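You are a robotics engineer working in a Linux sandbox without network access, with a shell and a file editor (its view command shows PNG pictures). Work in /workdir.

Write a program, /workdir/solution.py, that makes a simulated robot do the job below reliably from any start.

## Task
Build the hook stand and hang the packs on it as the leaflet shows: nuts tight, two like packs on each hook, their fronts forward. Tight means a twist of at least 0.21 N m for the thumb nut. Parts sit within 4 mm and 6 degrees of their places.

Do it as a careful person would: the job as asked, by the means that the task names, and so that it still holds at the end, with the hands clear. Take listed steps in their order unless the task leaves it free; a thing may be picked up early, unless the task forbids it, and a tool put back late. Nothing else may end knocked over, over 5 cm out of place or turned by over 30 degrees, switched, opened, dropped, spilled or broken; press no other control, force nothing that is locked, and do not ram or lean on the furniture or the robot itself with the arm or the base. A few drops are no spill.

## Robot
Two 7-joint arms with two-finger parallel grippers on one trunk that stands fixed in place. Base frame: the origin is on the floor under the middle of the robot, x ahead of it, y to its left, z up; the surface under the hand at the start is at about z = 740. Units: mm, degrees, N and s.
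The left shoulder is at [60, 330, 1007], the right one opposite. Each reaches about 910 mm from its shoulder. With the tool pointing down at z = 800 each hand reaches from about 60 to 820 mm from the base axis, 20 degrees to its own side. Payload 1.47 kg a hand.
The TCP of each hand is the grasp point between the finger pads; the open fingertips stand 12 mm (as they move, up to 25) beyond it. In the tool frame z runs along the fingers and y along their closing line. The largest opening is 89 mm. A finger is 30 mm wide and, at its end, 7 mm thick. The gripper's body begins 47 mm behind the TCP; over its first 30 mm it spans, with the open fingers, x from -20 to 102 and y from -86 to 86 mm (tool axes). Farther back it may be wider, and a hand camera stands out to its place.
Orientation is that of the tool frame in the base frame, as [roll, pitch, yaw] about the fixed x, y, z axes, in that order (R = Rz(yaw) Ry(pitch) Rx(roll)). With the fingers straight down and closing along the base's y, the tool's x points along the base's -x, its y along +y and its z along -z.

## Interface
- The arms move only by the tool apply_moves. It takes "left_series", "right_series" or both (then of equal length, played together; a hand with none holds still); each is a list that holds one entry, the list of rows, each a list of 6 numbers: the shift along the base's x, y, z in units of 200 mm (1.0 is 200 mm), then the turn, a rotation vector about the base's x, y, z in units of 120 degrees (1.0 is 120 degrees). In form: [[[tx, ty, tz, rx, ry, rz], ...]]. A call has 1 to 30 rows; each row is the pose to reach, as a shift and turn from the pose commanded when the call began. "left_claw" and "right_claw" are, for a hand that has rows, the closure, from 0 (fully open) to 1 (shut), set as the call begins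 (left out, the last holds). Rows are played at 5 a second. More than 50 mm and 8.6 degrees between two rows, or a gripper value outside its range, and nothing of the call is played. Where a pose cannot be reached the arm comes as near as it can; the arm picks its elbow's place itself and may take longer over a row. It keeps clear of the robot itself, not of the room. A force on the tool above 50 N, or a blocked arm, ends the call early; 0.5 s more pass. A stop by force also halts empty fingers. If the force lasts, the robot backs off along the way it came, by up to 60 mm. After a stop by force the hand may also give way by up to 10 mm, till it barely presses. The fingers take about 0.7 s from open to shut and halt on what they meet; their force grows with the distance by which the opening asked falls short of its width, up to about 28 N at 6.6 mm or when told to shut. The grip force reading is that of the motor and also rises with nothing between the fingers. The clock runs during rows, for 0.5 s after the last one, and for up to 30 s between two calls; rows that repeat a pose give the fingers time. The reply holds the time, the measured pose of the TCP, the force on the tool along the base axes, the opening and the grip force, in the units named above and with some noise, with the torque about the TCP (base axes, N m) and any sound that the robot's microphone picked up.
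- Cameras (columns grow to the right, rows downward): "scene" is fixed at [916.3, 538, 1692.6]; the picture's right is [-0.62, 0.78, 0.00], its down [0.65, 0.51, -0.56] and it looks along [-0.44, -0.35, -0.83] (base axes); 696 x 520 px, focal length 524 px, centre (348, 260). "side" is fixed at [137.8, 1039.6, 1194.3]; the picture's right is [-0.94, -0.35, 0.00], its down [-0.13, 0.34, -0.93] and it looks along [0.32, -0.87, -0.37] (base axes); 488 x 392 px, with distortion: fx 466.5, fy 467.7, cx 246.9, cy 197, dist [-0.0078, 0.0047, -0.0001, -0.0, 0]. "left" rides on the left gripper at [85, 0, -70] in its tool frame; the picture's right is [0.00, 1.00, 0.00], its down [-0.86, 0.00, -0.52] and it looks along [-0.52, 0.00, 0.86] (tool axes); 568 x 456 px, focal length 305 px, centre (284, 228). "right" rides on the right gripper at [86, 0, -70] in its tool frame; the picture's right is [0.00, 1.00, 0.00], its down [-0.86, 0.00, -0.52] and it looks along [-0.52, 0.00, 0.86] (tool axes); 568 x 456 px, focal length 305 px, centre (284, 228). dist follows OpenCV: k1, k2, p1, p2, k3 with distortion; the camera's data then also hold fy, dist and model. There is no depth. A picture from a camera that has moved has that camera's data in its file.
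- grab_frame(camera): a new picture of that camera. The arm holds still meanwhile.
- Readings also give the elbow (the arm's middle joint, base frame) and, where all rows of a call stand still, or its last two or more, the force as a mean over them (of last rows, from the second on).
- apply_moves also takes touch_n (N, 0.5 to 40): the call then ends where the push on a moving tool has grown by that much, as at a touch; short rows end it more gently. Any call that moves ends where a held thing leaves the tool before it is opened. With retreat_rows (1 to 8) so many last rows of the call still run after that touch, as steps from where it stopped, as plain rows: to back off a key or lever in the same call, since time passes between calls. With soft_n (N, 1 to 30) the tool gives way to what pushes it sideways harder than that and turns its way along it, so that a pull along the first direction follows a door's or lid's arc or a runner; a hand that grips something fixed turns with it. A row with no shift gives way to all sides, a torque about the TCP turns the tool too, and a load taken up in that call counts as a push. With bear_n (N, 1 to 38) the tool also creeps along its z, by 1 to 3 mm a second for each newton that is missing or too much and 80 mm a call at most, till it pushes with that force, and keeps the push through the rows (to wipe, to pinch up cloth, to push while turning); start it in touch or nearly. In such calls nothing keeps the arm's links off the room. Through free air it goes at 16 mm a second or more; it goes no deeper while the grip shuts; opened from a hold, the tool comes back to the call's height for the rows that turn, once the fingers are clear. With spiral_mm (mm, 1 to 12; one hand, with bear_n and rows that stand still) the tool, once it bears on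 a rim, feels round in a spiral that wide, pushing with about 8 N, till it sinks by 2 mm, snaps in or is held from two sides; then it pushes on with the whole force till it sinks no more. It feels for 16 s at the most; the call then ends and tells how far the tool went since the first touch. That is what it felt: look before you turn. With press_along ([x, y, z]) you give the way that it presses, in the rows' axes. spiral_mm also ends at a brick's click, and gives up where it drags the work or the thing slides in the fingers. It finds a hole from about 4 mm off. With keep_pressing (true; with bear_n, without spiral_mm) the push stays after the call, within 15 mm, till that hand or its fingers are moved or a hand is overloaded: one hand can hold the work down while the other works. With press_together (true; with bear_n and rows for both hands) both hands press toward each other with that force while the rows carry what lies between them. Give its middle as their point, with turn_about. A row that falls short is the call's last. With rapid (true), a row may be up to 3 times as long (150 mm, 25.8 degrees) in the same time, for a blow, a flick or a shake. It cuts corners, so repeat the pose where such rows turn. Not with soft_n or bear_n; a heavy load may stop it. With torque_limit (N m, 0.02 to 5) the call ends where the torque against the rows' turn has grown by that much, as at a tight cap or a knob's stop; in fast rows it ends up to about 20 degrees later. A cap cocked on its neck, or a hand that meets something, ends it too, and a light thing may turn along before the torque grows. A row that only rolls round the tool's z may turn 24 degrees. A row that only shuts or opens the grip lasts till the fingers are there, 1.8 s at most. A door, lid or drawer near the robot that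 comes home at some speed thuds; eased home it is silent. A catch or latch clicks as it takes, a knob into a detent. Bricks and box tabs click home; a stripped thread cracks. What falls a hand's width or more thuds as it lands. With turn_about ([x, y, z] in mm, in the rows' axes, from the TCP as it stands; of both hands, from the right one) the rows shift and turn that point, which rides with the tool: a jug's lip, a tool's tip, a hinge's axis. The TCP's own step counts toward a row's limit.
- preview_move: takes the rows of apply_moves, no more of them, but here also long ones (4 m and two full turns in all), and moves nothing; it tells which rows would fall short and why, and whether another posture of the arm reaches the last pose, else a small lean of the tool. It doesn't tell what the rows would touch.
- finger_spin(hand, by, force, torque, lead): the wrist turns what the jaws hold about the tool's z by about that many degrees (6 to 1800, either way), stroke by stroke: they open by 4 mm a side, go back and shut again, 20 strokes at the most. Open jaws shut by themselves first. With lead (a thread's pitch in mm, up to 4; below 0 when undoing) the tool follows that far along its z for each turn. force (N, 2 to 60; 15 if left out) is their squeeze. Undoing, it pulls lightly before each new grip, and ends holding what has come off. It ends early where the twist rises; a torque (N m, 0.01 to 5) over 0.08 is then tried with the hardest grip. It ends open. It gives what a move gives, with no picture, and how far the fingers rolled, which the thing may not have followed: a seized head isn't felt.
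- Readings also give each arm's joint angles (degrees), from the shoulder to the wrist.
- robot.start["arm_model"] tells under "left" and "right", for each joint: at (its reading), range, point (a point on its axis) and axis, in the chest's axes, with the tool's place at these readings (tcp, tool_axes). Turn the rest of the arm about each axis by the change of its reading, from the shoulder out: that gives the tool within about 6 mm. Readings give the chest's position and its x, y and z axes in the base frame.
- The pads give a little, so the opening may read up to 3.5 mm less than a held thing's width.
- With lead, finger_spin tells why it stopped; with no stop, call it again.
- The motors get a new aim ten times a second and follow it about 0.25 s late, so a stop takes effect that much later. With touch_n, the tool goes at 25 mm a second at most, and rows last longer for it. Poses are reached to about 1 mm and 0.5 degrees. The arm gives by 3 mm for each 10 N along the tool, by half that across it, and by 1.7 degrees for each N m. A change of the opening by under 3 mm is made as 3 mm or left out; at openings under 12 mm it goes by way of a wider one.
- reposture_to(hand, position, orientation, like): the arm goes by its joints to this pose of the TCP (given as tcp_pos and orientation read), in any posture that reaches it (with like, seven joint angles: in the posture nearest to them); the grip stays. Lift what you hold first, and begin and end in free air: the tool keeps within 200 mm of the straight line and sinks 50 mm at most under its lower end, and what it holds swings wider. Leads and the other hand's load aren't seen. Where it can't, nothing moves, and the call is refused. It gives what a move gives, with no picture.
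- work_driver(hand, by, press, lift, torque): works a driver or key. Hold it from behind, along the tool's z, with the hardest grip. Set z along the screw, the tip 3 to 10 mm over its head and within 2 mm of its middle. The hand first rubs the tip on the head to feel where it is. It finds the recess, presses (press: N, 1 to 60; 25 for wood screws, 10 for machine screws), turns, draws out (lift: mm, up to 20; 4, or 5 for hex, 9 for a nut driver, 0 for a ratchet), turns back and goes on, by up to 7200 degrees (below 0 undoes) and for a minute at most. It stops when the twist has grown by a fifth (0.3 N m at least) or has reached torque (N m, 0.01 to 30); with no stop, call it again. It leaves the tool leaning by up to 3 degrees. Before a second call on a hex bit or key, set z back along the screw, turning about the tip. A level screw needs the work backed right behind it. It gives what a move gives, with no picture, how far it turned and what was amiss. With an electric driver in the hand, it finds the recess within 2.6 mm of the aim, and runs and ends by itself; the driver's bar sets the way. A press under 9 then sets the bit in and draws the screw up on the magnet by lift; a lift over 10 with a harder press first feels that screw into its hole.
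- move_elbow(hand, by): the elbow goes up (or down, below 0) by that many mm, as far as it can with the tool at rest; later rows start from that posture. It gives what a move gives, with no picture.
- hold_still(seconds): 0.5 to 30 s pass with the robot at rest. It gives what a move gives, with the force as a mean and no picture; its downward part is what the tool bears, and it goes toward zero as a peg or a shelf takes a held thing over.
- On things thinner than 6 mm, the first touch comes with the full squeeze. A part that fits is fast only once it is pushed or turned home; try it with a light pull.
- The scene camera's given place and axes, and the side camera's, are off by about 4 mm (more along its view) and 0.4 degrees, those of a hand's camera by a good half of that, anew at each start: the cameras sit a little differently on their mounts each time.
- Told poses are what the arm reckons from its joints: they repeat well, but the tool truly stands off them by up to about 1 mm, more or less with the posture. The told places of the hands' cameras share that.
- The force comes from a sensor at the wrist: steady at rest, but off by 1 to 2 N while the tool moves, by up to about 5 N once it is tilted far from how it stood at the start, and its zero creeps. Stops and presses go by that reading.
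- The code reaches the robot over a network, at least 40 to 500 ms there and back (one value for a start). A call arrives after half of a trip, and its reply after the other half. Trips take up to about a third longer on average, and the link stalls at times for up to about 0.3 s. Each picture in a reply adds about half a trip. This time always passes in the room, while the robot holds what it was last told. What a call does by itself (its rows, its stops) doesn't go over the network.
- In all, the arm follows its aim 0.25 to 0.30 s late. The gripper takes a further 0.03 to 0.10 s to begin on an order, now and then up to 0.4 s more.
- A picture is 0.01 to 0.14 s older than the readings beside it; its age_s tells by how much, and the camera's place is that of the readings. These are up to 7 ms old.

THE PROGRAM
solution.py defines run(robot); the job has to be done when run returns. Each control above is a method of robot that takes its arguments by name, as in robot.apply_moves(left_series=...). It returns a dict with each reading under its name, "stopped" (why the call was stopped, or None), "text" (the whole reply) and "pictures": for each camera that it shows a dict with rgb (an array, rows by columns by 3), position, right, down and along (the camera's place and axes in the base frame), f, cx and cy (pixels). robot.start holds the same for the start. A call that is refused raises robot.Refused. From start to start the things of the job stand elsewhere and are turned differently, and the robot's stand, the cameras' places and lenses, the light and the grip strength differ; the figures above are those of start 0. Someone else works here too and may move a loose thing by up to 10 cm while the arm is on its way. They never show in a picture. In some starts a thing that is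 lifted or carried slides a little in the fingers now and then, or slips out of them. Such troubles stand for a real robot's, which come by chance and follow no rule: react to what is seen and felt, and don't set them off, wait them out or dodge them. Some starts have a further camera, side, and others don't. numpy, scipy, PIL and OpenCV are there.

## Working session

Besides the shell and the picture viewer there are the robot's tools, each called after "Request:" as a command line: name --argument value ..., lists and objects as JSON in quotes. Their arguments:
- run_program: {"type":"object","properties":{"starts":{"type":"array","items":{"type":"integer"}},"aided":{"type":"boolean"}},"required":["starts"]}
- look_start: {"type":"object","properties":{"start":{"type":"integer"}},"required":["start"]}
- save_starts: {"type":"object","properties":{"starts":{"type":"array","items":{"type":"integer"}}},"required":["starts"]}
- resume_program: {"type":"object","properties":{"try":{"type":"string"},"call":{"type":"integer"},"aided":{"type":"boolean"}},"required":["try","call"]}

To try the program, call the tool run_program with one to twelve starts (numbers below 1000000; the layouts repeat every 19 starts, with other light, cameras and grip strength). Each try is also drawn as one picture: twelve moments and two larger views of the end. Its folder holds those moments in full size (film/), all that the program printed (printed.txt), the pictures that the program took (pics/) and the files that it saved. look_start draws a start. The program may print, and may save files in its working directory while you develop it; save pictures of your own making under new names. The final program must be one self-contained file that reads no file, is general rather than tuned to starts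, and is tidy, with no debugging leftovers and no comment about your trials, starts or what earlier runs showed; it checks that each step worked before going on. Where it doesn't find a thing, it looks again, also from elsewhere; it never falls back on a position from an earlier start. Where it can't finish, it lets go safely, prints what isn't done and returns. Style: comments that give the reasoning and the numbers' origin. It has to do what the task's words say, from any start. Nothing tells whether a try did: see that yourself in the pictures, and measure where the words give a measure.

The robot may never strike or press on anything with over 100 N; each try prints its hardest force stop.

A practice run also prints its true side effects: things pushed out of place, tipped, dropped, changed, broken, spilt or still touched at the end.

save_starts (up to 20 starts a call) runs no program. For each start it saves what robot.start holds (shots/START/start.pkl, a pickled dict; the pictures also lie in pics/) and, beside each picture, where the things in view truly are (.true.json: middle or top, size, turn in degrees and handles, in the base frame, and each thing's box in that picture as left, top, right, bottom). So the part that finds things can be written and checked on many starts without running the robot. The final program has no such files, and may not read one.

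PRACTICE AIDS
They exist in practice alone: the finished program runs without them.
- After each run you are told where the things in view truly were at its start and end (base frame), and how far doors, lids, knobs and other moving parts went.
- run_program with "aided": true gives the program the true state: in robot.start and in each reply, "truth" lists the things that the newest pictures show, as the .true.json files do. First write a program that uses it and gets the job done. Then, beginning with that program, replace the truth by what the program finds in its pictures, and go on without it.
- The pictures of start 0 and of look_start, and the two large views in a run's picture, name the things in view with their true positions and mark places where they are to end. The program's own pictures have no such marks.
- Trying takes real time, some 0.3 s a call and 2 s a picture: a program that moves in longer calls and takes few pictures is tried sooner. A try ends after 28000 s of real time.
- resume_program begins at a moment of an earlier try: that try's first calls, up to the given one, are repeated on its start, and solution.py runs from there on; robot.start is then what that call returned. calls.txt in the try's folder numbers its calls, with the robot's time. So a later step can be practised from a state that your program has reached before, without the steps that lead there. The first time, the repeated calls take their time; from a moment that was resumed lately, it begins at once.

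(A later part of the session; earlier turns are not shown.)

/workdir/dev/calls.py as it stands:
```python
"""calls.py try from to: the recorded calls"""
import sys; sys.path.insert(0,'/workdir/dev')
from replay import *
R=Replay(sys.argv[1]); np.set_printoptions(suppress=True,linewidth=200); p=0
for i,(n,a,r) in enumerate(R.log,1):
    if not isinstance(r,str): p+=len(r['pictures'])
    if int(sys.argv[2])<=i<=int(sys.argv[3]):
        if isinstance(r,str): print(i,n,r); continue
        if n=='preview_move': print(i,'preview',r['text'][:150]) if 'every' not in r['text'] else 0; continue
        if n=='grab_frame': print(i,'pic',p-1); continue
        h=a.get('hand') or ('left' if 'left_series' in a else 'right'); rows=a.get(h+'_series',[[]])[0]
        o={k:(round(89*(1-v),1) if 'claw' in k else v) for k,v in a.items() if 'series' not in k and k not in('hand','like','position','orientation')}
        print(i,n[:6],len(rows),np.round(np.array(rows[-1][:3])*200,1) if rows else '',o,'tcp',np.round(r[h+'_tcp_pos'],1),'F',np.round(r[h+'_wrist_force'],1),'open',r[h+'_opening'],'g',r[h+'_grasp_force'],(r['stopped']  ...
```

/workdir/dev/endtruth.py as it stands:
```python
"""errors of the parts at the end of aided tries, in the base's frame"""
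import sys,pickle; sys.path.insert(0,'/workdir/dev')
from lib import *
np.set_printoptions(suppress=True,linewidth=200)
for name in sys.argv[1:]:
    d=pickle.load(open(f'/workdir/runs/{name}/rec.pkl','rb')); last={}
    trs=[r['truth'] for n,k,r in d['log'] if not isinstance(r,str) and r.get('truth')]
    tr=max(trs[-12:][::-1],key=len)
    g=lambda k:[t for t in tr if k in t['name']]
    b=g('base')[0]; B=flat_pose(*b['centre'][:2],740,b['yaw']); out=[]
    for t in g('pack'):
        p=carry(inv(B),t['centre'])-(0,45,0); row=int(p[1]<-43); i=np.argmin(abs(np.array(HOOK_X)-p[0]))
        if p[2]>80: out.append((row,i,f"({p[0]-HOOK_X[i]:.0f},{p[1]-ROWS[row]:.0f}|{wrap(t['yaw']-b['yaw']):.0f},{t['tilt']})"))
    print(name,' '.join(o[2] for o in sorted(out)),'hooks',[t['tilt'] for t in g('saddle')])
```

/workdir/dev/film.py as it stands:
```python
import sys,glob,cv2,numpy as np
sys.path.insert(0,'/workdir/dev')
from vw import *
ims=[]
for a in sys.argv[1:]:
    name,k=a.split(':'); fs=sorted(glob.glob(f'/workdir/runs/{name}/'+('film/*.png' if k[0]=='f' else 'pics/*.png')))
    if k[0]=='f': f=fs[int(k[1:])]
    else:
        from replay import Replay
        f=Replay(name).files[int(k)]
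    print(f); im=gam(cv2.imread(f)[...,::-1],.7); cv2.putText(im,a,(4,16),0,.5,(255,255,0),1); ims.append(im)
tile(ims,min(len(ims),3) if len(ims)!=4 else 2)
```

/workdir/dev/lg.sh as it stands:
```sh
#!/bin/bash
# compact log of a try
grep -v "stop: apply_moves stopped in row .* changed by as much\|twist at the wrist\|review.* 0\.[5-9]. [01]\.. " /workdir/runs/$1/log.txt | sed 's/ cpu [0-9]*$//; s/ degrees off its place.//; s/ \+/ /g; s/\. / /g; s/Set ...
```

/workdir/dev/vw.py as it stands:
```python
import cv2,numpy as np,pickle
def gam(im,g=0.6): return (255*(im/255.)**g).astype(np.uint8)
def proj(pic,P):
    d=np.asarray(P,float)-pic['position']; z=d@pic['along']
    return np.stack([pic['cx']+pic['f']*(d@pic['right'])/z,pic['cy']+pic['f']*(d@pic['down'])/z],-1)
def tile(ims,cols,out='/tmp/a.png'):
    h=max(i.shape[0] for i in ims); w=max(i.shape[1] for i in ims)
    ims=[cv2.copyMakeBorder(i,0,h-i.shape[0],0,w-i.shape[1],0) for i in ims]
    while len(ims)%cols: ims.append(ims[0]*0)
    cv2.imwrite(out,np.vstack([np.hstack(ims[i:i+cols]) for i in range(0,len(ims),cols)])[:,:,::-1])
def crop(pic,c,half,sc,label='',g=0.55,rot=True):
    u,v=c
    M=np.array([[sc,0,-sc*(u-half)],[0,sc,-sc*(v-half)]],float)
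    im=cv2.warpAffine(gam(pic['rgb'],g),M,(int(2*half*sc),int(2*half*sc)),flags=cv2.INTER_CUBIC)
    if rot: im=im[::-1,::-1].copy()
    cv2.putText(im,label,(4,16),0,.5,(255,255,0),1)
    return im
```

Request:
run_program --starts '[200,201,202,203,204,205,206,207,208,210,211,218]' --aided true

```text
start 200: the program ran to its end; ended at 1704 s after 690 calls; force stops 0; side effects: none; picture: runs/024_start200/film.png
truly, at the start (base frame, mm): hook stand base middle [515.0, -90.0, 759.0], turned -90.0 degrees; square post middle [605.0, 300.0, 827.0], turned -90.0 degrees; square post middle [605.0, 230.0, 827.0], turned -90.0 degrees; crossbar middle [364.0, -75.0, 752.0], turned 104.0 degrees; saddle hook middle [493.0, 405.0, 756.0], turned -105.0 degrees; hair tie pack middle [589.0, -469.0, 789.0], turned 81.0 degrees; hair tie pack middle [383.0, -426.0, 789.0], turned -41.0 degrees; saddle hook middle [438.0, 213.0, 764.0], turned 27.0 degrees; hair clip pack middle [619.0, -368.0, 789.0], turned -62.0 degrees; hair clip pack middle [628.0, -263.0, 789.0], turned -36.0 degrees; saddle hook middle [705.0, 216.0, 756.0], turned -180.0 degrees; shower cap pack middle [523.0, -564.0, 789.0], turned 18.0 degrees; shower cap pack middle [413.0, -518.0, 789.0], turned -100.0 degrees; saddle hook middle [647.0, -91.0, 756.0], turned 89.0 degrees; hair net pack middle [412.0, -626.0, 789.0], turned -21.0 degrees; hair net pack middle [662.0, -481.0, 789.0], turned -14.0 degrees
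truly, at the end (base frame, mm): hook stand base middle [515.0, -90.0, 759.0], turned -90.0 degrees; square post middle [560.0, 56.0, 826.0], turned -93.0 degrees; square post middle [560.0, -236.0, 826.0], turned 177.0 degrees; crossbar middle [560.0, -89.0, 887.0], turned 90.0 degrees; saddle hook middle [524.0, -123.0, 890.0], turned -90.0 degrees; hair tie pack middle [498.0, 11.0, 841.0], turned -96.0 degrees; hair tie pack middle [538.0, 10.0, 842.0], turned -92.0 degrees; saddle hook middle [524.0, 10.0, 890.0], turned -90.0 degrees; hair clip pack middle [538.0, -56.0, 842.0], turned -90.0 degrees; hair clip pack middle [498.0, -55.0, 841.0], turned -92.0 degrees; saddle hook middle [524.0, -56.0, 890.0], turned -90.0 degrees; shower cap pack middle [497.0, -122.0, 841.0], turned -91.0 degrees; shower cap pack middle [537.0, -123.0, 842.0], turned -90.0 degrees; saddle hook middle [524.0, -187.0, 890.0], turned -90.0 degrees; hair net pack middle [498.0, -187.0, 841.0], turned -90.0 degrees; hair net pack middle [537.0, -187.0, 842.0], turned -90.0 degrees
The stand is built and all packs hang on it.
end cpu 207

start 201: the program ran to its end; ended at 1599 s after 740 calls; force stops 0; side effects: none; picture: runs/024_start201/film.png
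truly, at the start (base frame, mm): hook stand base middle [465.0, -40.0, 759.0], turned -90.0 degrees; square post middle [555.0, 350.0, 827.0], turned -90.0 degrees; square post middle [555.0, 280.0, 827.0], turned -90.0 degrees; crossbar middle [277.0, -85.0, 752.0], turned 83.0 degrees; saddle hook middle [330.0, 141.0, 756.0], turned 94.0 degrees; hair tie pack middle [377.0, -411.0, 789.0], turned -21.0 degrees; hair tie pack middle [339.0, -513.0, 789.0], turned -137.0 degrees; saddle hook middle [354.0, 19.0, 756.0], turned 158.0 degrees; hair clip pack middle [358.0, -205.0, 789.0], turned -103.0 degrees; hair clip pack middle [530.0, -253.0, 789.0], turned 141.0 degrees; saddle hook middle [477.0, 255.0, 764.0], turned -115.0 degrees; shower cap pack middle [484.0, -341.0, 789.0], turned 82.0 degrees; shower cap pack middle [312.0, -306.0, 789.0], turned 177.0 degrees; saddle hook middle [586.0, 91.0, 756.0], turned 166.0 degrees; hair net pack middle [438.0, -464.0, 789.0], turned 176.0 degrees; hair net pack middle [610.0, -230.0, 789.0], turned -47.0 degrees
truly, at the end (base frame, mm): hook stand base middle [465.0, -40.0, 759.0], turned -90.0 degrees; square post middle [510.0, 106.0, 826.0], turned -93.0 degrees; square post middle [510.0, -186.0, 826.0], turned 178.0 degrees; crossbar middle [510.0, -40.0, 887.0], turned 90.0 degrees; saddle hook middle [473.0, -7.0, 890.0], turned -90.0 degrees; hair tie pack middle [447.0, 60.0, 841.0], turned -91.0 degrees; hair tie pack middle [488.0, 60.0, 842.0], turned -92.0 degrees; saddle hook middle [473.0, 60.0, 890.0], turned -90.0 degrees; hair clip pack middle [486.0, -6.0, 842.0], turned -92.0 degrees; hair clip pack middle [448.0, -7.0, 841.0], turned 90.0 degrees; saddle hook middle [474.0, -138.0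, 890.0], turned -90.0 degrees; shower cap pack middle [486.0, -70.0, 842.0], turned -92.0 degrees; shower cap pack middle [449.0, -71.0, 841.0], turned -90.0 degrees; saddle hook middle [474.0, -71.0, 890.0], turned -90.0 degrees; hair net pack middle [447.0, -138.0, 841.0], turned -90.0 degrees; hair net pack middle [487.0, -138.0, 842.0], turned -90.0 degrees
The stand is built and all packs hang on it.
end cpu 203

start 202: the program ran to its end; ended at 1629 s after 706 calls; force stops 0; side effects: none; picture: runs/024_start202/film.png
truly, at the start (base frame, mm): hook stand base middle [696.0, -66.0, 759.0], turned 110.0 degrees; square post middle [705.0, 300.0, 827.0], turned -90.0 degrees; square post middle [705.0, 230.0, 827.0], turned -90.0 degrees; crossbar middle [419.0, 35.0, 752.0], turned -95.0 degrees; saddle hook middle [780.0, 264.0, 756.0], turned 18.0 degrees; hair tie pack middle [482.0, -273.0, 789.0], turned -148.0 degrees; hair tie pack middle [609.0, -472.0, 789.0], turned -28.0 degrees; saddle hook middle [605.0, 228.0, 764.0], turned -147.0 degrees; hair clip pack middle [452.0, -374.0, 789.0], turned -107.0 degrees; hair clip pack middle [663.0, -287.0, 789.0], turned -177.0 degrees; saddle hook middle [492.0, 274.0, 764.0], turned -178.0 degrees; shower cap pack middle [715.0, -606.0, 789.0], turned 104.0 degrees; shower cap pack middle [489.0, -222.0, 789.0], turned 0.0 degrees; saddle hook middle [514.0, -119.0, 756.0], turned -140.0 degrees; hair net pack middle [766.0, -431.0, 789.0], turned -87.0 degrees; hair net pack middle [447.0, -612.0, 789.0], turned 57.0 degrees
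truly, at the end (base frame, mm): hook stand base middle [696.0, -66.0, 759.0], turned 110.0 degrees; square post middle [703.0, -218.0, 826.0], turned -163.0 degrees; square post middle [605.0, 57.0, 826.0], turned -163.0 degrees; crossbar middle [654.0, -81.0, 887.0], turned -70.0 degrees; saddle hook middle [655.0, 24.0, 890.0], turned 110.0 degrees; hair tie pack middle [747.0, -154.0, 841.0], turned 110.0 degrees; hair tie pack middle [710.0, -167.0, 842.0], turned 109.0 degrees; saddle hook middle [677.0, -38.0, 890.0], turned 110.0 degrees; hair clip pack middle [687.0, -105.0, 842.0], turned 107.0 degrees; hair clip pack middle [725.0, -90.0, 841.0], turned 110.0 degrees; saddle hook middle [699.0, -99.0, 890.0], turned 110.0 degrees; shower cap pack middle [705.0, -29.0, 840.0], turned 111.0 degrees; shower cap pack middle [665.0, -42.0, 842.0], turned 110.0 degrees; saddle hook middle [722.0, -162.0, 890.0], turned 110.0 degrees; hair net pack middle [680.0, 33.0, 841.0], turned 110.0 degrees; hair net pack middle [645.0, 20.0, 842.0], turned 109.0 degrees
The stand is built and all packs hang on it.
end cpu 298

start 203: the program ran to its end; ended at 1912 s after 932 calls; force stops 0; side effects: none; picture: runs/024_start203/film.png
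truly, at the start (base frame, mm): hook stand base middle [600.0, -59.0, 759.0], turned -91.0 degrees; square post middle [655.0, 400.0, 827.0], turned -90.0 degrees; square post middle [655.0, 330.0, 827.0], turned -90.0 degrees; crossbar middle [441.0, 31.0, 752.0], turned -94.0 degrees; saddle hook middle [422.0, 483.0, 750.0], turned 91.0 degrees; hair tie pack middle [479.0, -414.0, 789.0], turned -5.0 degrees; hair tie pack middle [544.0, -481.0, 789.0], turned -69.0 degrees; saddle hook middle [643.0, 190.0, 756.0], turned -105.0 degrees; hair clip pack middle [613.0, -291.0, 789.0], turned 85.0 degrees; hair clip pack middle [709.0, 62.0, 789.0], turned 97.0 degrees; saddle hook middle [677.0, 272.0, 764.0], turned 86.0 degrees; shower cap pack middle [383.0, -300.0, 789.0], turned -122.0 degrees; shower cap pack middle [396.0, -233.0, 789.0], turned 172.0 degrees; saddle hook middle [571.0, 315.0, 764.0], turned 18.0 degrees; hair net pack middle [497.0, -106.0, 789.0], turned -95.0 degrees; hair net pack middle [434.0, -173.0, 789.0], turned 173.0 degrees
truly, at the end (base frame, mm): hook stand base middle [600.0, -59.0, 759.0], turned -91.0 degrees; square post middle [643.0, -206.0, 826.0], turned 87.0 degrees; square post middle [646.0, 86.0, 826.0], turned -92.0 degrees; crossbar middle [644.0, -59.0, 887.0], turned -91.0 degrees; saddle hook middle [607.0, -158.0, 890.0], turned -91.0 degrees; hair tie pack middle [583.0, 39.0, 841.0], turned -91.0 degrees; hair tie pack middle [623.0, 39.0, 842.0], turned -94.0 degrees; saddle hook middle [608.0, -26.0, 890.0], turned -91.0 degrees; hair clip pack middle [582.0, -25.0, 841.0], turned -91.0 degrees; hair clip pack middle [622.0, -25.0, 842.0], turned -92.0 degrees; saddle hook middle [607.0, -93.0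, 890.0], turned -91.0 degrees; shower cap pack middle [581.0, -92.0, 841.0], turned -94.0 degrees; shower cap pack middle [622.0, -93.0, 842.0], turned -93.0 degrees; saddle hook middle [609.0, 39.0, 890.0], turned -91.0 degrees; hair net pack middle [580.0, -158.0, 841.0], turned -91.0 degrees; hair net pack middle [619.0, -158.0, 842.0], turned -91.0 degrees
The stand is built and all packs hang on it.
end cpu 308

start 204: the program ran to its end; ended at 1715 s after 715 calls; force stops 0; side effects: none; picture: runs/024_start204/film.png
truly, at the start (base frame, mm): hook stand base middle [441.0, -22.0, 759.0], turned -90.0 degrees; square post middle [555.0, 350.0, 827.0], turned -90.0 degrees; square post middle [555.0, 280.0, 827.0], turned -90.0 degrees; crossbar middle [304.0, -202.0, 752.0], turned -75.0 degrees; saddle hook middle [263.0, 194.0, 750.0], turned -130.0 degrees; hair tie pack middle [337.0, -532.0, 789.0], turned -51.0 degrees; hair tie pack middle [675.0, -411.0, 789.0], turned -106.0 degrees; saddle hook middle [466.0, 324.0, 764.0], turned -142.0 degrees; hair clip pack middle [429.0, -328.0, 789.0], turned 5.0 degrees; hair clip pack middle [502.0, -225.0, 789.0], turned -150.0 degrees; saddle hook middle [383.0, 431.0, 756.0], turned -133.0 degrees; shower cap pack middle [645.0, -314.0, 789.0], turned 115.0 degrees; shower cap pack middle [504.0, -357.0, 789.0], turned 31.0 degrees; saddle hook middle [604.0, 400.0, 756.0], turned -97.0 degrees; hair net pack middle [467.0, -565.0, 789.0], turned -65.0 degrees; hair net pack middle [295.0, -454.0, 789.0], turned -171.0 degrees
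truly, at the end (base frame, mm): hook stand base middle [441.0, -22.0, 759.0], turned -90.0 degrees; square post middle [487.0, 123.0, 826.0], turned -93.0 degrees; square post middle [486.0, -169.0, 826.0], turned 177.0 degrees; crossbar middle [487.0, -23.0, 887.0], turned -90.0 degrees; saddle hook middle [450.0, -122.0, 890.0], turned -90.0 degrees; hair tie pack middle [424.0, 77.0, 841.0], turned -91.0 degrees; hair tie pack middle [464.0, 76.0, 842.0], turned -91.0 degrees; saddle hook middle [451.0, 76.0, 890.0], turned -90.0 degrees; hair clip pack middle [464.0, 10.0, 842.0], turned -91.0 degrees; hair clip pack middle [424.0, 11.0, 841.0], turned -91.0 degrees; saddle hook middle [450.0, -56.0, 890.0], turned -90.0 degrees; shower cap pack middle [423.0, -56.0, 841.0], turned -91.0 degrees; shower cap pack middle [464.0, -55.0, 842.0], turned -92.0 degrees; saddle hook middle [450.0, 9.0, 890.0], turned -90.0 degrees; hair net pack middle [424.0, -123.0, 841.0], turned -90.0 degrees; hair net pack middle [463.0, -123.0, 842.0], turned -91.0 degrees
The stand is built and all packs hang on it.
end cpu 190

start 205: the program ran to its end; ended at 1645 s after 654 calls; force stops 0; side effects: none; picture: runs/024_start205/film.png
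truly, at the start (base frame, mm): hook stand base middle [444.0, -77.0, 759.0], turned -90.0 degrees; square post middle [555.0, 300.0, 827.0], turned -90.0 degrees; square post middle [555.0, 230.0, 827.0], turned -90.0 degrees; crossbar middle [313.0, -74.0, 752.0], turned 89.0 degrees; saddle hook middle [439.0, 141.0, 764.0], turned -120.0 degrees; hair tie pack middle [309.0, -361.0, 789.0], turned -100.0 degrees; hair tie pack middle [511.0, -348.0, 789.0], turned 144.0 degrees; saddle hook middle [639.0, 224.0, 756.0], turned 12.0 degrees; hair clip pack middle [583.0, -201.0, 789.0], turned 130.0 degrees; hair clip pack middle [432.0, -289.0, 789.0], turned -152.0 degrees; saddle hook middle [476.0, 298.0, 764.0], turned 93.0 degrees; shower cap pack middle [450.0, -505.0, 789.0], turned -151.0 degrees; shower cap pack middle [292.0, -277.0, 789.0], turned -45.0 degrees; saddle hook middle [617.0, 375.0, 756.0], turned 75.0 degrees; hair net pack middle [621.0, -377.0, 789.0], turned 144.0 degrees; hair net pack middle [300.0, -464.0, 789.0], turned -140.0 degrees
truly, at the end (base frame, mm): hook stand base middle [444.0, -77.0, 759.0], turned -90.0 degrees; square post middle [489.0, 69.0, 826.0], turned -93.0 degrees; square post middle [488.0, -223.0, 826.0], turned 177.0 degrees; crossbar middle [489.0, -76.0, 887.0], turned 90.0 degrees; saddle hook middle [453.0, -110.0, 890.0], turned -90.0 degrees; hair tie pack middle [425.0, 23.0, 841.0], turned -90.0 degrees; hair tie pack middle [466.0, 23.0, 842.0], turned -92.0 degrees; saddle hook middle [453.0, 22.0, 890.0], turned -90.0 degrees; hair clip pack middle [466.0, -43.0, 842.0], turned -91.0 degrees; hair clip pack middle [428.0, -43.0, 841.0], turned -91.0 degrees; saddle hook middle [453.0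, -176.0, 890.0], turned -90.0 degrees; shower cap pack middle [466.0, -110.0, 842.0], turned -92.0 degrees; shower cap pack middle [426.0, -109.0, 841.0], turned -91.0 degrees; saddle hook middle [453.0, -44.0, 890.0], turned -90.0 degrees; hair net pack middle [426.0, -176.0, 841.0], turned -90.0 degrees; hair net pack middle [465.0, -176.0, 842.0], turned -90.0 degrees
The stand is built and all packs hang on it.
end cpu 167

start 206: the program ran to its end; ended at 1774 s after 883 calls; force stops 0; side effects: none; picture: runs/024_start206/film.png
truly, at the start (base frame, mm): hook stand base middle [561.0, -20.0, 759.0], turned -87.0 degrees; square post middle [605.0, 400.0, 827.0], turned -90.0 degrees; square post middle [605.0, 330.0, 827.0], turned -90.0 degrees; crossbar middle [384.0, -34.0, 752.0], turned 76.0 degrees; saddle hook middle [521.0, 234.0, 764.0], turned -62.0 degrees; hair tie pack middle [369.0, -336.0, 789.0], turned 101.0 degrees; hair tie pack middle [626.0, -248.0, 789.0], turned 15.0 degrees; saddle hook middle [634.0, 467.0, 756.0], turned 55.0 degrees; hair clip pack middle [530.0, -340.0, 789.0], turned -43.0 degrees; hair clip pack middle [506.0, -254.0, 789.0], turned -176.0 degrees; saddle hook middle [481.0, 311.0, 764.0], turned 87.0 degrees; shower cap pack middle [607.0, -313.0, 789.0], turned 42.0 degrees; shower cap pack middle [510.0, -494.0, 789.0], turned -20.0 degrees; saddle hook middle [521.0, 434.0, 764.0], turned -156.0 degrees; hair net pack middle [643.0, -385.0, 789.0], turned 126.0 degrees; hair net pack middle [423.0, -426.0, 789.0], turned 114.0 degrees
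truly, at the end (base frame, mm): hook stand base middle [561.0, -20.0, 759.0], turned -87.0 degrees; square post middle [614.0, -164.0, 826.0], turned -179.0 degrees; square post middle [597.0, 128.0, 826.0], turned -89.0 degrees; crossbar middle [606.0, -17.0, 887.0], turned 93.0 degrees; saddle hook middle [568.0, 13.0, 890.0], turned -87.0 degrees; hair tie pack middle [577.0, 80.0, 842.0], turned -87.0 degrees; hair tie pack middle [538.0, 78.0, 841.0], turned -88.0 degrees; saddle hook middle [564.0, 79.0, 890.0], turned -87.0 degrees; hair clip pack middle [581.0, 15.0, 842.0], turned -89.0 degrees; hair clip pack middle [541.0, 12.0, 841.0], turned -88.0 degrees; saddle hook middle [571.0, -52.0, 890.0], turned -87.0 degrees; shower cap pack middle [545.0, -53.0, 841.0], turned -88.0 degrees; shower cap pack middle [585.0, -51.0, 842.0], turned -89.0 degrees; saddle hook middle [575.0, -119.0, 890.0], turned -87.0 degrees; hair net pack middle [588.0, -118.0, 842.0], turned -87.0 degrees; hair net pack middle [548.0, -120.0, 841.0], turned -87.0 degrees
The stand is built and all packs hang on it.
end cpu 266

start 207: the program ran to its end; ended at 1263 s after 726 calls; force stops 0; side effects: none; picture: runs/024_start207/film.png
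truly, at the start (base frame, mm): hook stand base middle [507.0, -70.0, 759.0], turned 1.0 degrees; square post middle [555.0, 400.0, 827.0], turned -90.0 degrees; square post middle [555.0, 330.0, 827.0], turned -90.0 degrees; crossbar middle [296.0, 47.0, 752.0], turned 102.0 degrees; saddle hook middle [608.0, 503.0, 756.0], turned 143.0 degrees; hair tie pack middle [493.0, -194.0, 789.0], turned -127.0 degrees; hair tie pack middle [458.0, -321.0, 789.0], turned -29.0 degrees; saddle hook middle [433.0, 432.0, 764.0], turned 90.0 degrees; hair clip pack middle [329.0, -223.0, 789.0], turned 95.0 degrees; hair clip pack middle [578.0, -181.0, 789.0], turned -9.0 degrees; saddle hook middle [412.0, 182.0, 756.0], turned -118.0 degrees; shower cap pack middle [264.0, -211.0, 789.0], turned -164.0 degrees; shower cap pack middle [542.0, -453.0, 789.0], turned -65.0 degrees; saddle hook middle [323.0, 310.0, 764.0], turned 12.0 degrees; hair net pack middle [673.0, -369.0, 789.0], turned 72.0 degrees; hair net pack middle [298.0, -304.0, 789.0], turned 69.0 degrees
truly, at the end (base frame, mm): hook stand base middle [507.0, -70.0, 759.0], turned 1.0 degrees; square post middle [361.0, -27.0, 826.0], turned -89.0 degrees; square post middle [652.0, -23.0, 826.0], turned -179.0 degrees; crossbar middle [490.0, -27.0, 836.0], turned -180.0 degrees; saddle hook middle [608.0, 503.0, 756.0], turned 143.0 degrees; hair tie pack middle [493.0, -194.0, 789.0], turned -127.0 degrees; hair tie pack middle [458.0, -321.0, 789.0], turned -29.0 degrees; saddle hook middle [433.0, 432.0, 764.0], turned 90.0 degrees; hair clip pack middle [329.0, -223.0, 789.0], turned 95.0 degrees; hair clip pack middle [578.0, -181.0, 789.0], turned -9.0 degrees; saddle hook middle [412.0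, 182.0, 756.0], turned -118.0 degrees; shower cap pack middle [264.0, -211.0, 789.0], turned -164.0 degrees; shower cap pack middle [542.0, -453.0, 789.0], turned -65.0 degrees; saddle hook middle [323.0, 310.0, 764.0], turned 12.0 degrees; hair net pack middle [673.0, -369.0, 789.0], turned 72.0 degrees; hair net pack middle [298.0, -304.0, 789.0], turned 69.0 degrees
Stopped: the crossbar cannot be put in place.
end cpu 281

start 208: the program ran to its end; ended at 1436 s after 706 calls; force stops 0; side effects: none; picture: runs/024_start208/film.png
truly, at the start (base frame, mm): hook stand base middle [553.0, -72.0, 759.0], turned 131.0 degrees; square post middle [605.0, 300.0, 827.0], turned -90.0 degrees; square post middle [605.0, 230.0, 827.0], turned -90.0 degrees; crossbar middle [365.0, -90.0, 752.0], turned -90.0 degrees; saddle hook middle [450.0, 273.0, 764.0], turned 102.0 degrees; hair tie pack middle [576.0, -384.0, 789.0], turned -136.0 degrees; hair tie pack middle [591.0, -458.0, 789.0], turned 115.0 degrees; saddle hook middle [305.0, 35.0, 756.0], turned -155.0 degrees; hair clip pack middle [380.0, -309.0, 789.0], turned -1.0 degrees; hair clip pack middle [571.0, -310.0, 789.0], turned 134.0 degrees; saddle hook middle [616.0, 170.0, 764.0], turned 63.0 degrees; shower cap pack middle [357.0, -500.0, 789.0], turned -4.0 degrees; shower cap pack middle [426.0, -578.0, 789.0], turned -82.0 degrees; saddle hook middle [570.0, 384.0, 756.0], turned 59.0 degrees; hair net pack middle [465.0, -389.0, 789.0], turned -98.0 degrees; hair net pack middle [687.0, -429.0, 789.0], turned 72.0 degrees
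truly, at the end (base frame, mm): hook stand base middle [553.0, -72.0, 759.0], turned 131.0 degrees; square post middle [424.0, 9.0, 826.0], turned -142.0 degrees; square post middle [615.0, -212.0, 826.0], turned -142.0 degrees; crossbar middle [519.0, -102.0, 887.0], turned -49.0 degrees; saddle hook middle [568.0, -103.0, 890.0], turned 131.0 degrees; hair tie pack middle [633.0, -136.0, 841.0], turned 131.0 degrees; hair tie pack middle [602.0, -162.0, 842.0], turned 129.0 degrees; saddle hook middle [612.0, -153.0, 890.0], turned 131.0 degrees; hair clip pack middle [589.0, -86.0, 841.0], turned 131.0 degrees; hair clip pack middle [560.0, -111.0, 842.0], turned 129.0 degrees; saddle hook middle [525.0, -53.0, 890.0], turned 131.0 degrees; shower cap pack middle [517.0, -62.0, 842.0], turned 130.0 degrees; shower cap pack middle [547.0, -35.0, 841.0], turned 132.0 degrees; saddle hook middle [482.0, -3.0, 890.0], turned 131.0 degrees; hair net pack middle [502.0, 15.0, 841.0], turned 131.0 degrees; hair net pack middle [473.0, -11.0, 842.0], turned 131.0 degrees
The stand is built and all packs hang on it.
end cpu 193

start 210: the program ran to its end; ended at 1464 s after 687 calls; force stops 0; side effects: none; picture: runs/024_start210/film.png
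truly, at the start (base frame, mm): hook stand base middle [566.0, -35.0, 759.0], turned -92.0 degrees; square post middle [605.0, 350.0, 827.0], turned -90.0 degrees; square post middle [605.0, 280.0, 827.0], turned -90.0 degrees; crossbar middle [330.0, -95.0, 752.0], turned -94.0 degrees; saddle hook middle [671.0, 157.0, 756.0], turned 171.0 degrees; hair tie pack middle [570.0, -260.0, 789.0], turned 33.0 degrees; hair tie pack middle [387.0, -356.0, 789.0], turned 85.0 degrees; saddle hook middle [548.0, 444.0, 756.0], turned -178.0 degrees; hair clip pack middle [688.0, -146.0, 789.0], turned -99.0 degrees; hair clip pack middle [483.0, -244.0, 789.0], turned -42.0 degrees; saddle hook middle [730.0, 328.0, 756.0], turned 101.0 degrees; shower cap pack middle [627.0, -356.0, 789.0], turned -102.0 degrees; shower cap pack middle [431.0, -156.0, 789.0], turned 2.0 degrees; saddle hook middle [409.0, 260.0, 764.0], turned -145.0 degrees; hair net pack middle [676.0, -248.0, 789.0], turned 171.0 degrees; hair net pack middle [379.0, -494.0, 789.0], turned 29.0 degrees
truly, at the end (base frame, mm): hook stand base middle [566.0, -35.0, 759.0], turned -92.0 degrees; square post middle [615.0, 110.0, 826.0], turned -93.0 degrees; square post middle [606.0, -182.0, 826.0], turned -94.0 degrees; crossbar middle [611.0, -37.0, 887.0], turned -92.0 degrees; saddle hook middle [572.0, -135.0, 890.0], turned -92.0 degrees; hair tie pack middle [591.0, 64.0, 842.0], turned -94.0 degrees; hair tie pack middle [551.0, 66.0, 841.0], turned -93.0 degrees; saddle hook middle [576.0, -2.0, 890.0], turned -92.0 degrees; hair clip pack middle [549.0, -1.0, 841.0], turned -93.0 degrees; hair clip pack middle [590.0, -2.0, 842.0], turned -94.0 degrees; saddle hook middle [578.0,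 64.0, 890.0], turned -92.0 degrees; shower cap pack middle [587.0, -68.0, 842.0], turned -94.0 degrees; shower cap pack middle [548.0, -67.0, 841.0], turned -93.0 degrees; saddle hook middle [574.0, -68.0, 890.0], turned -92.0 degrees; hair net pack middle [585.0, -135.0, 842.0], turned -92.0 degrees; hair net pack middle [545.0, -134.0, 841.0], turned -92.0 degrees
The stand is built and all packs hang on it.
end cpu 201

start 211: the program ran to its end; ended at 1692 s after 784 calls; force stops 0; side effects: none; picture: runs/024_start211/film.png
truly, at the start (base frame, mm): hook stand base middle [529.0, -79.0, 759.0], turned -87.0 degrees; square post middle [605.0, 300.0, 827.0], turned -90.0 degrees; square post middle [605.0, 230.0, 827.0], turned -90.0 degrees; crossbar middle [390.0, -137.0, 752.0], turned -88.0 degrees; saddle hook middle [484.0, 178.0, 764.0], turned -130.0 degrees; hair tie pack middle [586.0, -350.0, 789.0], turned -68.0 degrees; hair tie pack middle [442.0, -426.0, 789.0], turned 3.0 degrees; saddle hook middle [331.0, -13.0, 756.0], turned 176.0 degrees; hair clip pack middle [442.0, -542.0, 789.0], turned 25.0 degrees; hair clip pack middle [652.0, -282.0, 789.0], turned 104.0 degrees; saddle hook middle [701.0, 213.0, 756.0], turned 82.0 degrees; shower cap pack middle [596.0, -442.0, 789.0], turned -58.0 degrees; shower cap pack middle [688.0, -457.0, 789.0], turned -10.0 degrees; saddle hook middle [585.0, 413.0, 756.0], turned -140.0 degrees; hair net pack middle [474.0, -360.0, 789.0], turned -167.0 degrees; hair net pack middle [529.0, -433.0, 789.0], turned -94.0 degrees
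truly, at the end (base frame, mm): hook stand base middle [529.0, -79.0, 759.0], turned -87.0 degrees; square post middle [565.0, 70.0, 826.0], turned -89.0 degrees; square post middle [582.0, -221.0, 826.0], turned -179.0 degrees; crossbar middle [573.0, -76.0, 887.0], turned -87.0 degrees; saddle hook middle [535.0, -46.0, 890.0], turned -87.0 degrees; hair tie pack middle [545.0, 22.0, 842.0], turned -87.0 degrees; hair tie pack middle [505.0, 20.0, 841.0], turned -87.0 degrees; saddle hook middle [531.0, 21.0, 890.0], turned -87.0 degrees; hair clip pack middle [549.0, -44.0, 842.0], turned -88.0 degrees; hair clip pack middle [509.0, -46.0, 841.0], turned -88.0 degrees; saddle hook middle [542.0, -178.0, 890.0], turned -87.0 degrees; shower cap pack middle [552.0, -110.0, 842.0], turned -89.0 degrees; shower cap pack middle [512.0, -112.0, 841.0], turned -88.0 degrees; saddle hook middle [538.0, -112.0, 890.0], turned -87.0 degrees; hair net pack middle [516.0, -179.0, 841.0], turned -87.0 degrees; hair net pack middle [556.0, -177.0, 842.0], turned -87.0 degrees
The stand is built and all packs hang on it.
end cpu 201

start 218: the program ran to its end; ended at 1731 s after 707 calls; force stops 0; side effects: none; picture: runs/024_start218/film.png
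truly, at the start (base frame, mm): hook stand base middle [585.0, -105.0, 759.0], turned 65.0 degrees; square post middle [655.0, 300.0, 827.0], turned -90.0 degrees; square post middle [655.0, 230.0, 827.0], turned -90.0 degrees; crossbar middle [410.0, -81.0, 752.0], turned -90.0 degrees; saddle hook middle [516.0, 330.0, 764.0], turned 95.0 degrees; hair tie pack middle [589.0, -373.0, 789.0], turned 118.0 degrees; hair tie pack middle [488.0, -426.0, 789.0], turned 176.0 degrees; saddle hook middle [391.0, 271.0, 764.0], turned -34.0 degrees; hair clip pack middle [522.0, -592.0, 789.0], turned -92.0 degrees; hair clip pack middle [525.0, -485.0, 789.0], turned -32.0 degrees; saddle hook middle [743.0, 200.0, 756.0], turned -15.0 degrees; shower cap pack middle [490.0, -361.0, 789.0], turned -107.0 degrees; shower cap pack middle [361.0, -490.0, 789.0], turned 124.0 degrees; saddle hook middle [463.0, 113.0, 758.0], turned -104.0 degrees; hair net pack middle [740.0, -539.0, 789.0], turned 103.0 degrees; hair net pack middle [794.0, -364.0, 789.0], turned 89.0 degrees
truly, at the end (base frame, mm): hook stand base middle [585.0, -105.0, 759.0], turned 65.0 degrees; square post middle [484.0, -218.0, 826.0], turned -116.0 degrees; square post middle [605.0, 46.0, 826.0], turned -117.0 degrees; crossbar middle [545.0, -86.0, 887.0], turned -114.0 degrees; saddle hook middle [619.0, -11.0, 890.0], turned 66.0 degrees; hair tie pack middle [525.0, -186.0, 842.0], turned 65.0 degrees; hair tie pack middle [562.0, -203.0, 840.0], turned 65.0 degrees; saddle hook middle [565.0, -131.0, 890.0], turned 66.0 degrees; hair clip pack middle [588.0, -142.0, 840.0], turned 66.0 degrees; hair clip pack middle [551.0, -125.0, 842.0], turned 64.0 degrees; saddle hook middle [592.0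, -71.0, 890.0], turned 66.0 degrees; shower cap pack middle [616.0, -82.0, 841.0], turned 66.0 degrees; shower cap pack middle [580.0, -66.0, 842.0], turned 65.0 degrees; saddle hook middle [537.0, -191.0, 890.0], turned 66.0 degrees; hair net pack middle [608.0, -6.0, 842.0], turned 66.0 degrees; hair net pack middle [645.0, -24.0, 840.0], turned 66.0 degrees
The stand is built and all packs hang on it.
end cpu 183
```

```bash
cd /workdir; bash dev/lg.sh 024_start207 | head -60; echo; bash dev/lg.sh 024_start201 | grep -v "sits [01]\.. mm and [012]\.." | tail -40; echo;  bash dev/lg.sh 024_start200 | grep  "pink\|!"; python dev/endtruth.py $(cd runs; ls -d 024_*)
```

```text
[144s c82 p24] left post [553 330 748.] -> left post cost 0.2 tilts 0 0 G [ 0 0 123.]
[162s c91 p25] stop: apply_moves stopped in row 6 (left hand): the held thing left the tool; the commanded pose is now the 
[162s c91 p25] ! the post slipped out of the fingers.
[162s c91 p25] The post is not where it was.
[208s c113 p32] left post [555 399 748.] -> left post cost 0.2 tilts 0 0 G [ 0 0 123.]
[252s c135 p36] The left post sits 1.0 mm and 0.5
[252s c135 p36] left post [554 274 747.] -> right post cost 1.7 tilts 0 0 G [ 0 0 123.]
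[296s c157 p40] The right post sits 0.6 mm and 0.2
[305s c163 p42] examine bar: moved 66.3 mm 0 deg, up [-0 -0 1.]
[305s c163 p42] left bar [309 -17 740.] -> crossbar cost 9.0 tilts 15 15 G [ 6 0 32.]
[364s c196 p50] The bar is not where it was.
[364s c196 p50] ! the crossbar is not to be seen in its place.
[598s c327 p92] ! there was no part for the crossbar.
[685s c378 p108] ! there was no part for the crossbar.
[767s c429 p124] ! there was no part for the crossbar.
[873s c493 p144] ! there was no part for the crossbar.
[970s c557 p162] ! there was no part for the crossbar.
[1055s c608 p178] ! there was no part for the crossbar.
[1138s c659 p194] ! there was no part for the crossbar.
[1241s c723 p214] ! there was no part for the crossbar.
[1241s c723 p214] Stopped: the crossbar cannot be put in place.
[1263s c726 p214] 
[1263s c726 p214] end

[130s c82 p24] left post [558 351 748.] -> left post cost 0.2 tilts 0 0 G [ 0 0 123.]
[172s c110 p30] left post [556 280 748.] -> right post cost 1.0 tilts 0 0 G [ 0 0 123.]
[218s c138 p36] left bar [277 -85 740.] -> crossbar cost 2.0 tilts 0 0 G [ 0 0 28.]
[260s c166 p42] left nut [ 595 -105 740.] -> left nut cost 1.7 tilts 0 0 G [ 0 0 29.]
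[463s c198 p48] left nut [467 373 748.] -> spot cost 3.8 tilts 3 0 G [ 0 0 29.]
[504s c219 p53] in hand [0 0 0.] [0 0 0.] True
[517s c226 p55] in hand [0 0 0.] [0 0 0.] True
[530s c233 p57] in hand [0 0 0.] [0 0 0.] True
[543s c240 p59] in hand [0 0 0.] [0 0 0.] True
[550s c243 p59] ! the nut does not go in.
[566s c255 p61] examine nut: moved 9.3 mm 1 deg, up [-0 0 1.]
[590s c269 p65] right nut [594 -53 740.] -> right nut cost 2.1 tilts 0 0 G [ 0 0 29.]
[620s c283 p68] in hand [0 0 0.] [0 0 0.] True
[802s c310 p74] right hook [341 -14 740.] -> hook 1 cost 2.5 tilts 0 0 G [ 0 0 37.]
[857s c339 p80] right hook [295 137 739.] -> hook 2 cost 2.9 tilts 2 0 G [ 0 0 37.]
[909s c368 p86] right hook [578 56 740.] -> hook 3 cost 4.4 tilts 8 8 G [-2 0 37.]
[958s c397 p92] right hook [510 240 747.] -> hook 4 cost 4.6 tilts 7 8 G [ 2 0 37.]
[1004s c426 p98] right pink pack [ 340 -513 740.] -> back pink pack cost 2.6 tilts 0 1 G [ 0 -9 82.]
[1036s c440 p101] in hand [ 1.3 -0.1 -9.4] [-0 -1.6 0 ] True
[1075s c462 p106] right yellow pack [ 358 -205 739.] -> back yellow pack cost 2.1 tilts 0 1 G [ 0 -9 82.]
[1131s c491 p112] right blue pack [ 312 -306 740.] -> back blue pack cost 2.4 tilts 0 1 G [ 0 -9 82.]
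[1152s c500 p113] stop: apply_moves stopped in row 30 (right hand): the held thing left the tool; the commanded pose is now th
[1152s c500 p113] ! the blue pack slipped out of the fingers.
[1152s c500 p113] The blue pack is not where it was.
[1195s c522 p120] right blue pack [ 484 -341 739.] -> back blue pack cost 3.9 tilts 1 1 G [ 0 -9 82.]
[1220s c531 p121] stop: apply_moves stopped in row 25 (right hand): the held thing left the tool; the commanded pose is now th
[1220s c531 p121] ! the blue pack slipped out of the fingers.
[1220s c531 p121] The blue pack is not where it was.
[1240s c547 p126] right blue pack [ 321 -275 740.] -> back blue pack cost 9.0 tilts 0 1 G [ 0 -9 82.]
[1292s c576 p132] right purple pack [ 610 -230 739.] -> back purple pack cost 2.1 tilts 0 1 G [ 0 -9 82.]
[1339s c604 p138] right pink pack [ 377 -412 740.] -> front pink pack cost 1.8 tilts 0 1 G [ 0 -5 82.]
[1395s c633 p144] right yellow pack [ 531 -252 739.] -> front yellow pack cost 4.8 tilts 1 1 G [ 0 -9 82.]
[1437s c654 p148] right blue pack [387 -66 751.] -> spot cost 25.0 tilts 23 68 G [ 0 24 60.]
[1480s c676 p152] right blue pack [302 -81 739.] -> front blue pack cost 7.7 tilts 1 1 G [ 0 -5 82.]
[1531s c703 p158] right purple pack [ 438 -465 740.] -> front purple pack cost 3.2 tilts 0 1 G [ 0 -5 82.]
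[1598s c740 p166] The stand is built and all packs hang on it.
[1598s c740 p166] end

[1127s c426 p96] right pink pack [ 383 -427 739.] -> back pink pack cost 2.4 tilts 0 1 G [ 0 -9 82.]
[1184s c452 p101] The back pink pack sits 0.8 mm and 0.9
[1428s c564 p128] right pink pack [ 589 -469 740.] -> front pink pack cost 1.9 tilts 0 1 G [ 0 -5 77.]
[1481s c587 p132] The front pink pack sits 0.9 mm and 0.4
[1696s c688 p156] The front pink pack sits 1.1 mm and 6.0
[1696s c688 p156] examine pink pack: moved 0.5 mm 6 deg, up [0.06 0.01 1 ]
024_start200 (-1,1|-2,2) (-1,1|0,1) (0,0|0,2) (-2,0|0,1) (-2,1|-6,4) (-2,1|-2,3) (-1,0|-1,3) (-2,1|0,1) hooks [3, 3, 3, 3]
024_start201 (-1,1|-2,3) (-1,-1|-2,4) (-3,-1|-2,4) (-1,-0|0,1) (-1,0|-1,3) (-0,1|-180,3) (-2,2|0,3) (-1,-0|0,1) hooks [3, 3, 3, 3]
024_start202 (-1,-1|-1,1) (-1,-0|-3,4) (0,-1|0,1) (-1,-3|-1,1) (-1,0|0,3) (1,-1|0,1) (-1,-3|1,4) (-0,-1|0,1) hooks [4, 4, 4, 4]
024_start203 (1,-1|-3,3) (-1,-1|-1,3) (1,1|-2,2) (-0,-1|0,1) (1,-1|0,1) (-1,-1|0,2) (0,-0|-3,3) (0,-0|0,1) hooks [4, 4, 4, 4]
024_start204 (1,1|-1,1) (1,1|-1,3) (0,1|-2,3) (2,0|-1,1) (0,1|-1,2) (-0,1|-1,4) (1,0|-1,2) (2,1|0,1) hooks [3, 3, 3, 3]
024_start205 (-1,0|-2,4) (-1,0|-1,2) (0,0|-2,2) (0,-1|0,1) (-1,-1|0,2) (-1,2|-1,3) (-1,0|-1,3) (-0,-0|0,1) hooks [3, 3, 3, 3]
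024_start206 (-0,-1|0,1) (-1,-0|-2,3) (-1,0|-2,2) (0,-0|0,1) (-0,0|-1,2) (-0,-0|-1,4) (-1,0|-1,3) (0,-0|0,1) hooks [3, 3, 3, 3]
024_start207  hooks [0, 0, 0, 0]
024_start208 (-1,0|-2,2) (-1,-2|-2,4) (-2,-1|-1,4) (-0,-2|0,1) (-2,-0|0,3) (-1,0|0,4) (-1,-2|1,2) (0,-1|0,1) hooks [3, 3, 3, 3]
024_start210 (-1,-0|-2,2) (-1,1|-2,2) (-1,0|-2,3) (0,0|0,1) (-1,-1|-1,3) (-0,-0|-1,4) (-0,1|-1,2) (1,0|0,1) hooks [3, 3, 3, 3]
024_start211 (-1,-1|0,1) (-1,-0|-1,3) (-1,-1|-2,4) (0,-0|0,1) (-1,-1|0,1) (-1,-0|-1,3) (-1,-1|-1,3) (0,-0|0,1) hooks [4, 4, 4, 4]
024_start218 (0,-2|0,2) (1,0|-1,2) (0,-1|0,3) (0,-1|1,1) (0,-3|0,4) (1,-0|1,3) (1,-0|1,1) (-0,-2|1,1) hooks [4, 4, 4, 4]
```

```bash
cd /workdir && python dev/calls.py 024_start207 163 200; python dev/film.py 024_start207:42 024_start207:43 024_start207:44 024_start207:45 024_start207:48 024_start207:49 024_start207:50 024_start207:51 024_start207:52 >/dev/null
```

```text
163 pic 41
164 apply_ 2 [0. 0. 0.] {'left_claw': 32.0} tcp [313.7  13.8 885.3] F [ 0.5  0.4 -0.3] open 32.4 g 0.0  
166 apply_ 5 [ -9.  -11.5 -60.1] {} tcp [304.1   2.6 824.2] F [0.3 0.3 0. ] open 32.4 g 0.2  
167 pic 42
168 apply_ 13 [  3.6 -13.6 -52.9] {'touch_n': 5} tcp [307.7 -10.6 771.9] F [ 0.2  0.2 -0.4] open 32.4 g 0.0  
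169 apply_ 2 [0. 0. 0.] {'left_claw': 8.0} tcp [307.7 -10.4 771.9] F [ 0.6  0.7 -0.3] open 16.0 g 19.3  
170 apply_ 7 [ 0.  0. 42.] {'touch_n': 8} tcp [307.9 -10.7 814. ] F [ 0.8  0.1 -1.6] open 16.0 g 19.3  
172 apply_ 28 [191.5 -14.4 137.6] {} tcp [499.7 -25.6 951.9] F [ 0.3  0.1 -1.4] open 16.0 g 18.8  
173 pic 43
174 apply_ 19 [ -0.1   0.  -48.5] {'touch_n': 7} tcp [498.9 -25.7 903.9] F [0.7 0.2 0.8] open 16.0 g 19.3  
175 apply_ 2 [0. 0. 0.] {'left_claw': 28.0} tcp [499.1 -25.7 903.6] F [ 0.4  0.3 -0.1] open 27.6 g 0.1  
176 apply_ 5 [-4.  -0.  14.5] {} tcp [495.6 -25.8 918.3] F [ 0.3  0.  -0.3] open 27.6 g 0.1  
177 apply_ 4 [-10.6  -0.1  38.6] {} tcp [484.8 -25.7 956.7] F [ 0.7  0.1 -0.6] open 27.6 g 0.1  
178 apply_ 2 [0. 0. 0.] {'left_claw': 89.0} tcp [484.9 -25.7 956.4] F [ 0.7  0.1 -0.5] open 88.8 g 0.1  
180 apply_ 4 [59.6  0.4 63.2] {} tcp [ 544.5  -25.2 1019.9] F [ 0.3  0.2 -0.4] open 88.8 g 0.0  
181 pic 44
183 apply_ 12 [-31.8 -37.9  -0. ] {} tcp [ 512.8  -63.3 1019.7] F [ 0.3  0.4 -0.3] open 88.8 g 0.1  
184 pic 45
186 apply_ 7 [  23.   -81.2 -137.5] {} tcp [ 535.9 -144.4  882.2] F [ 0.4  0.1 -0.1] open 88.8 g 0.1  
187 pic 46
189 apply_ 15 [-59.   0.   0.] {} tcp [ 476.9 -144.1  882.4] F [ 0.4  0.2 -0.3] open 88.8 g 0.2  
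190 pic 47
192 apply_ 7 [ -9.3 119.1 137.5] {} tcp [ 467.3  -25.1 1019.3] F [ 0.1 -0.1 -0.3] open 88.8 g 0.0  
193 pic 48
195 apply_ 8 [-24.7 -53.  -21.2] {} tcp [442.6 -78.2 998.5] F [ 0.4  0.  -0.3] open 88.8 g 0.0  
196 pic 49
198 apply_ 4 [ 10.    8.3 -31.6] {} tcp [452.7 -70.2 966.9] F [ 0.3  0.  -0.2] open 88.8 g 0.0  
199 pic 50
```

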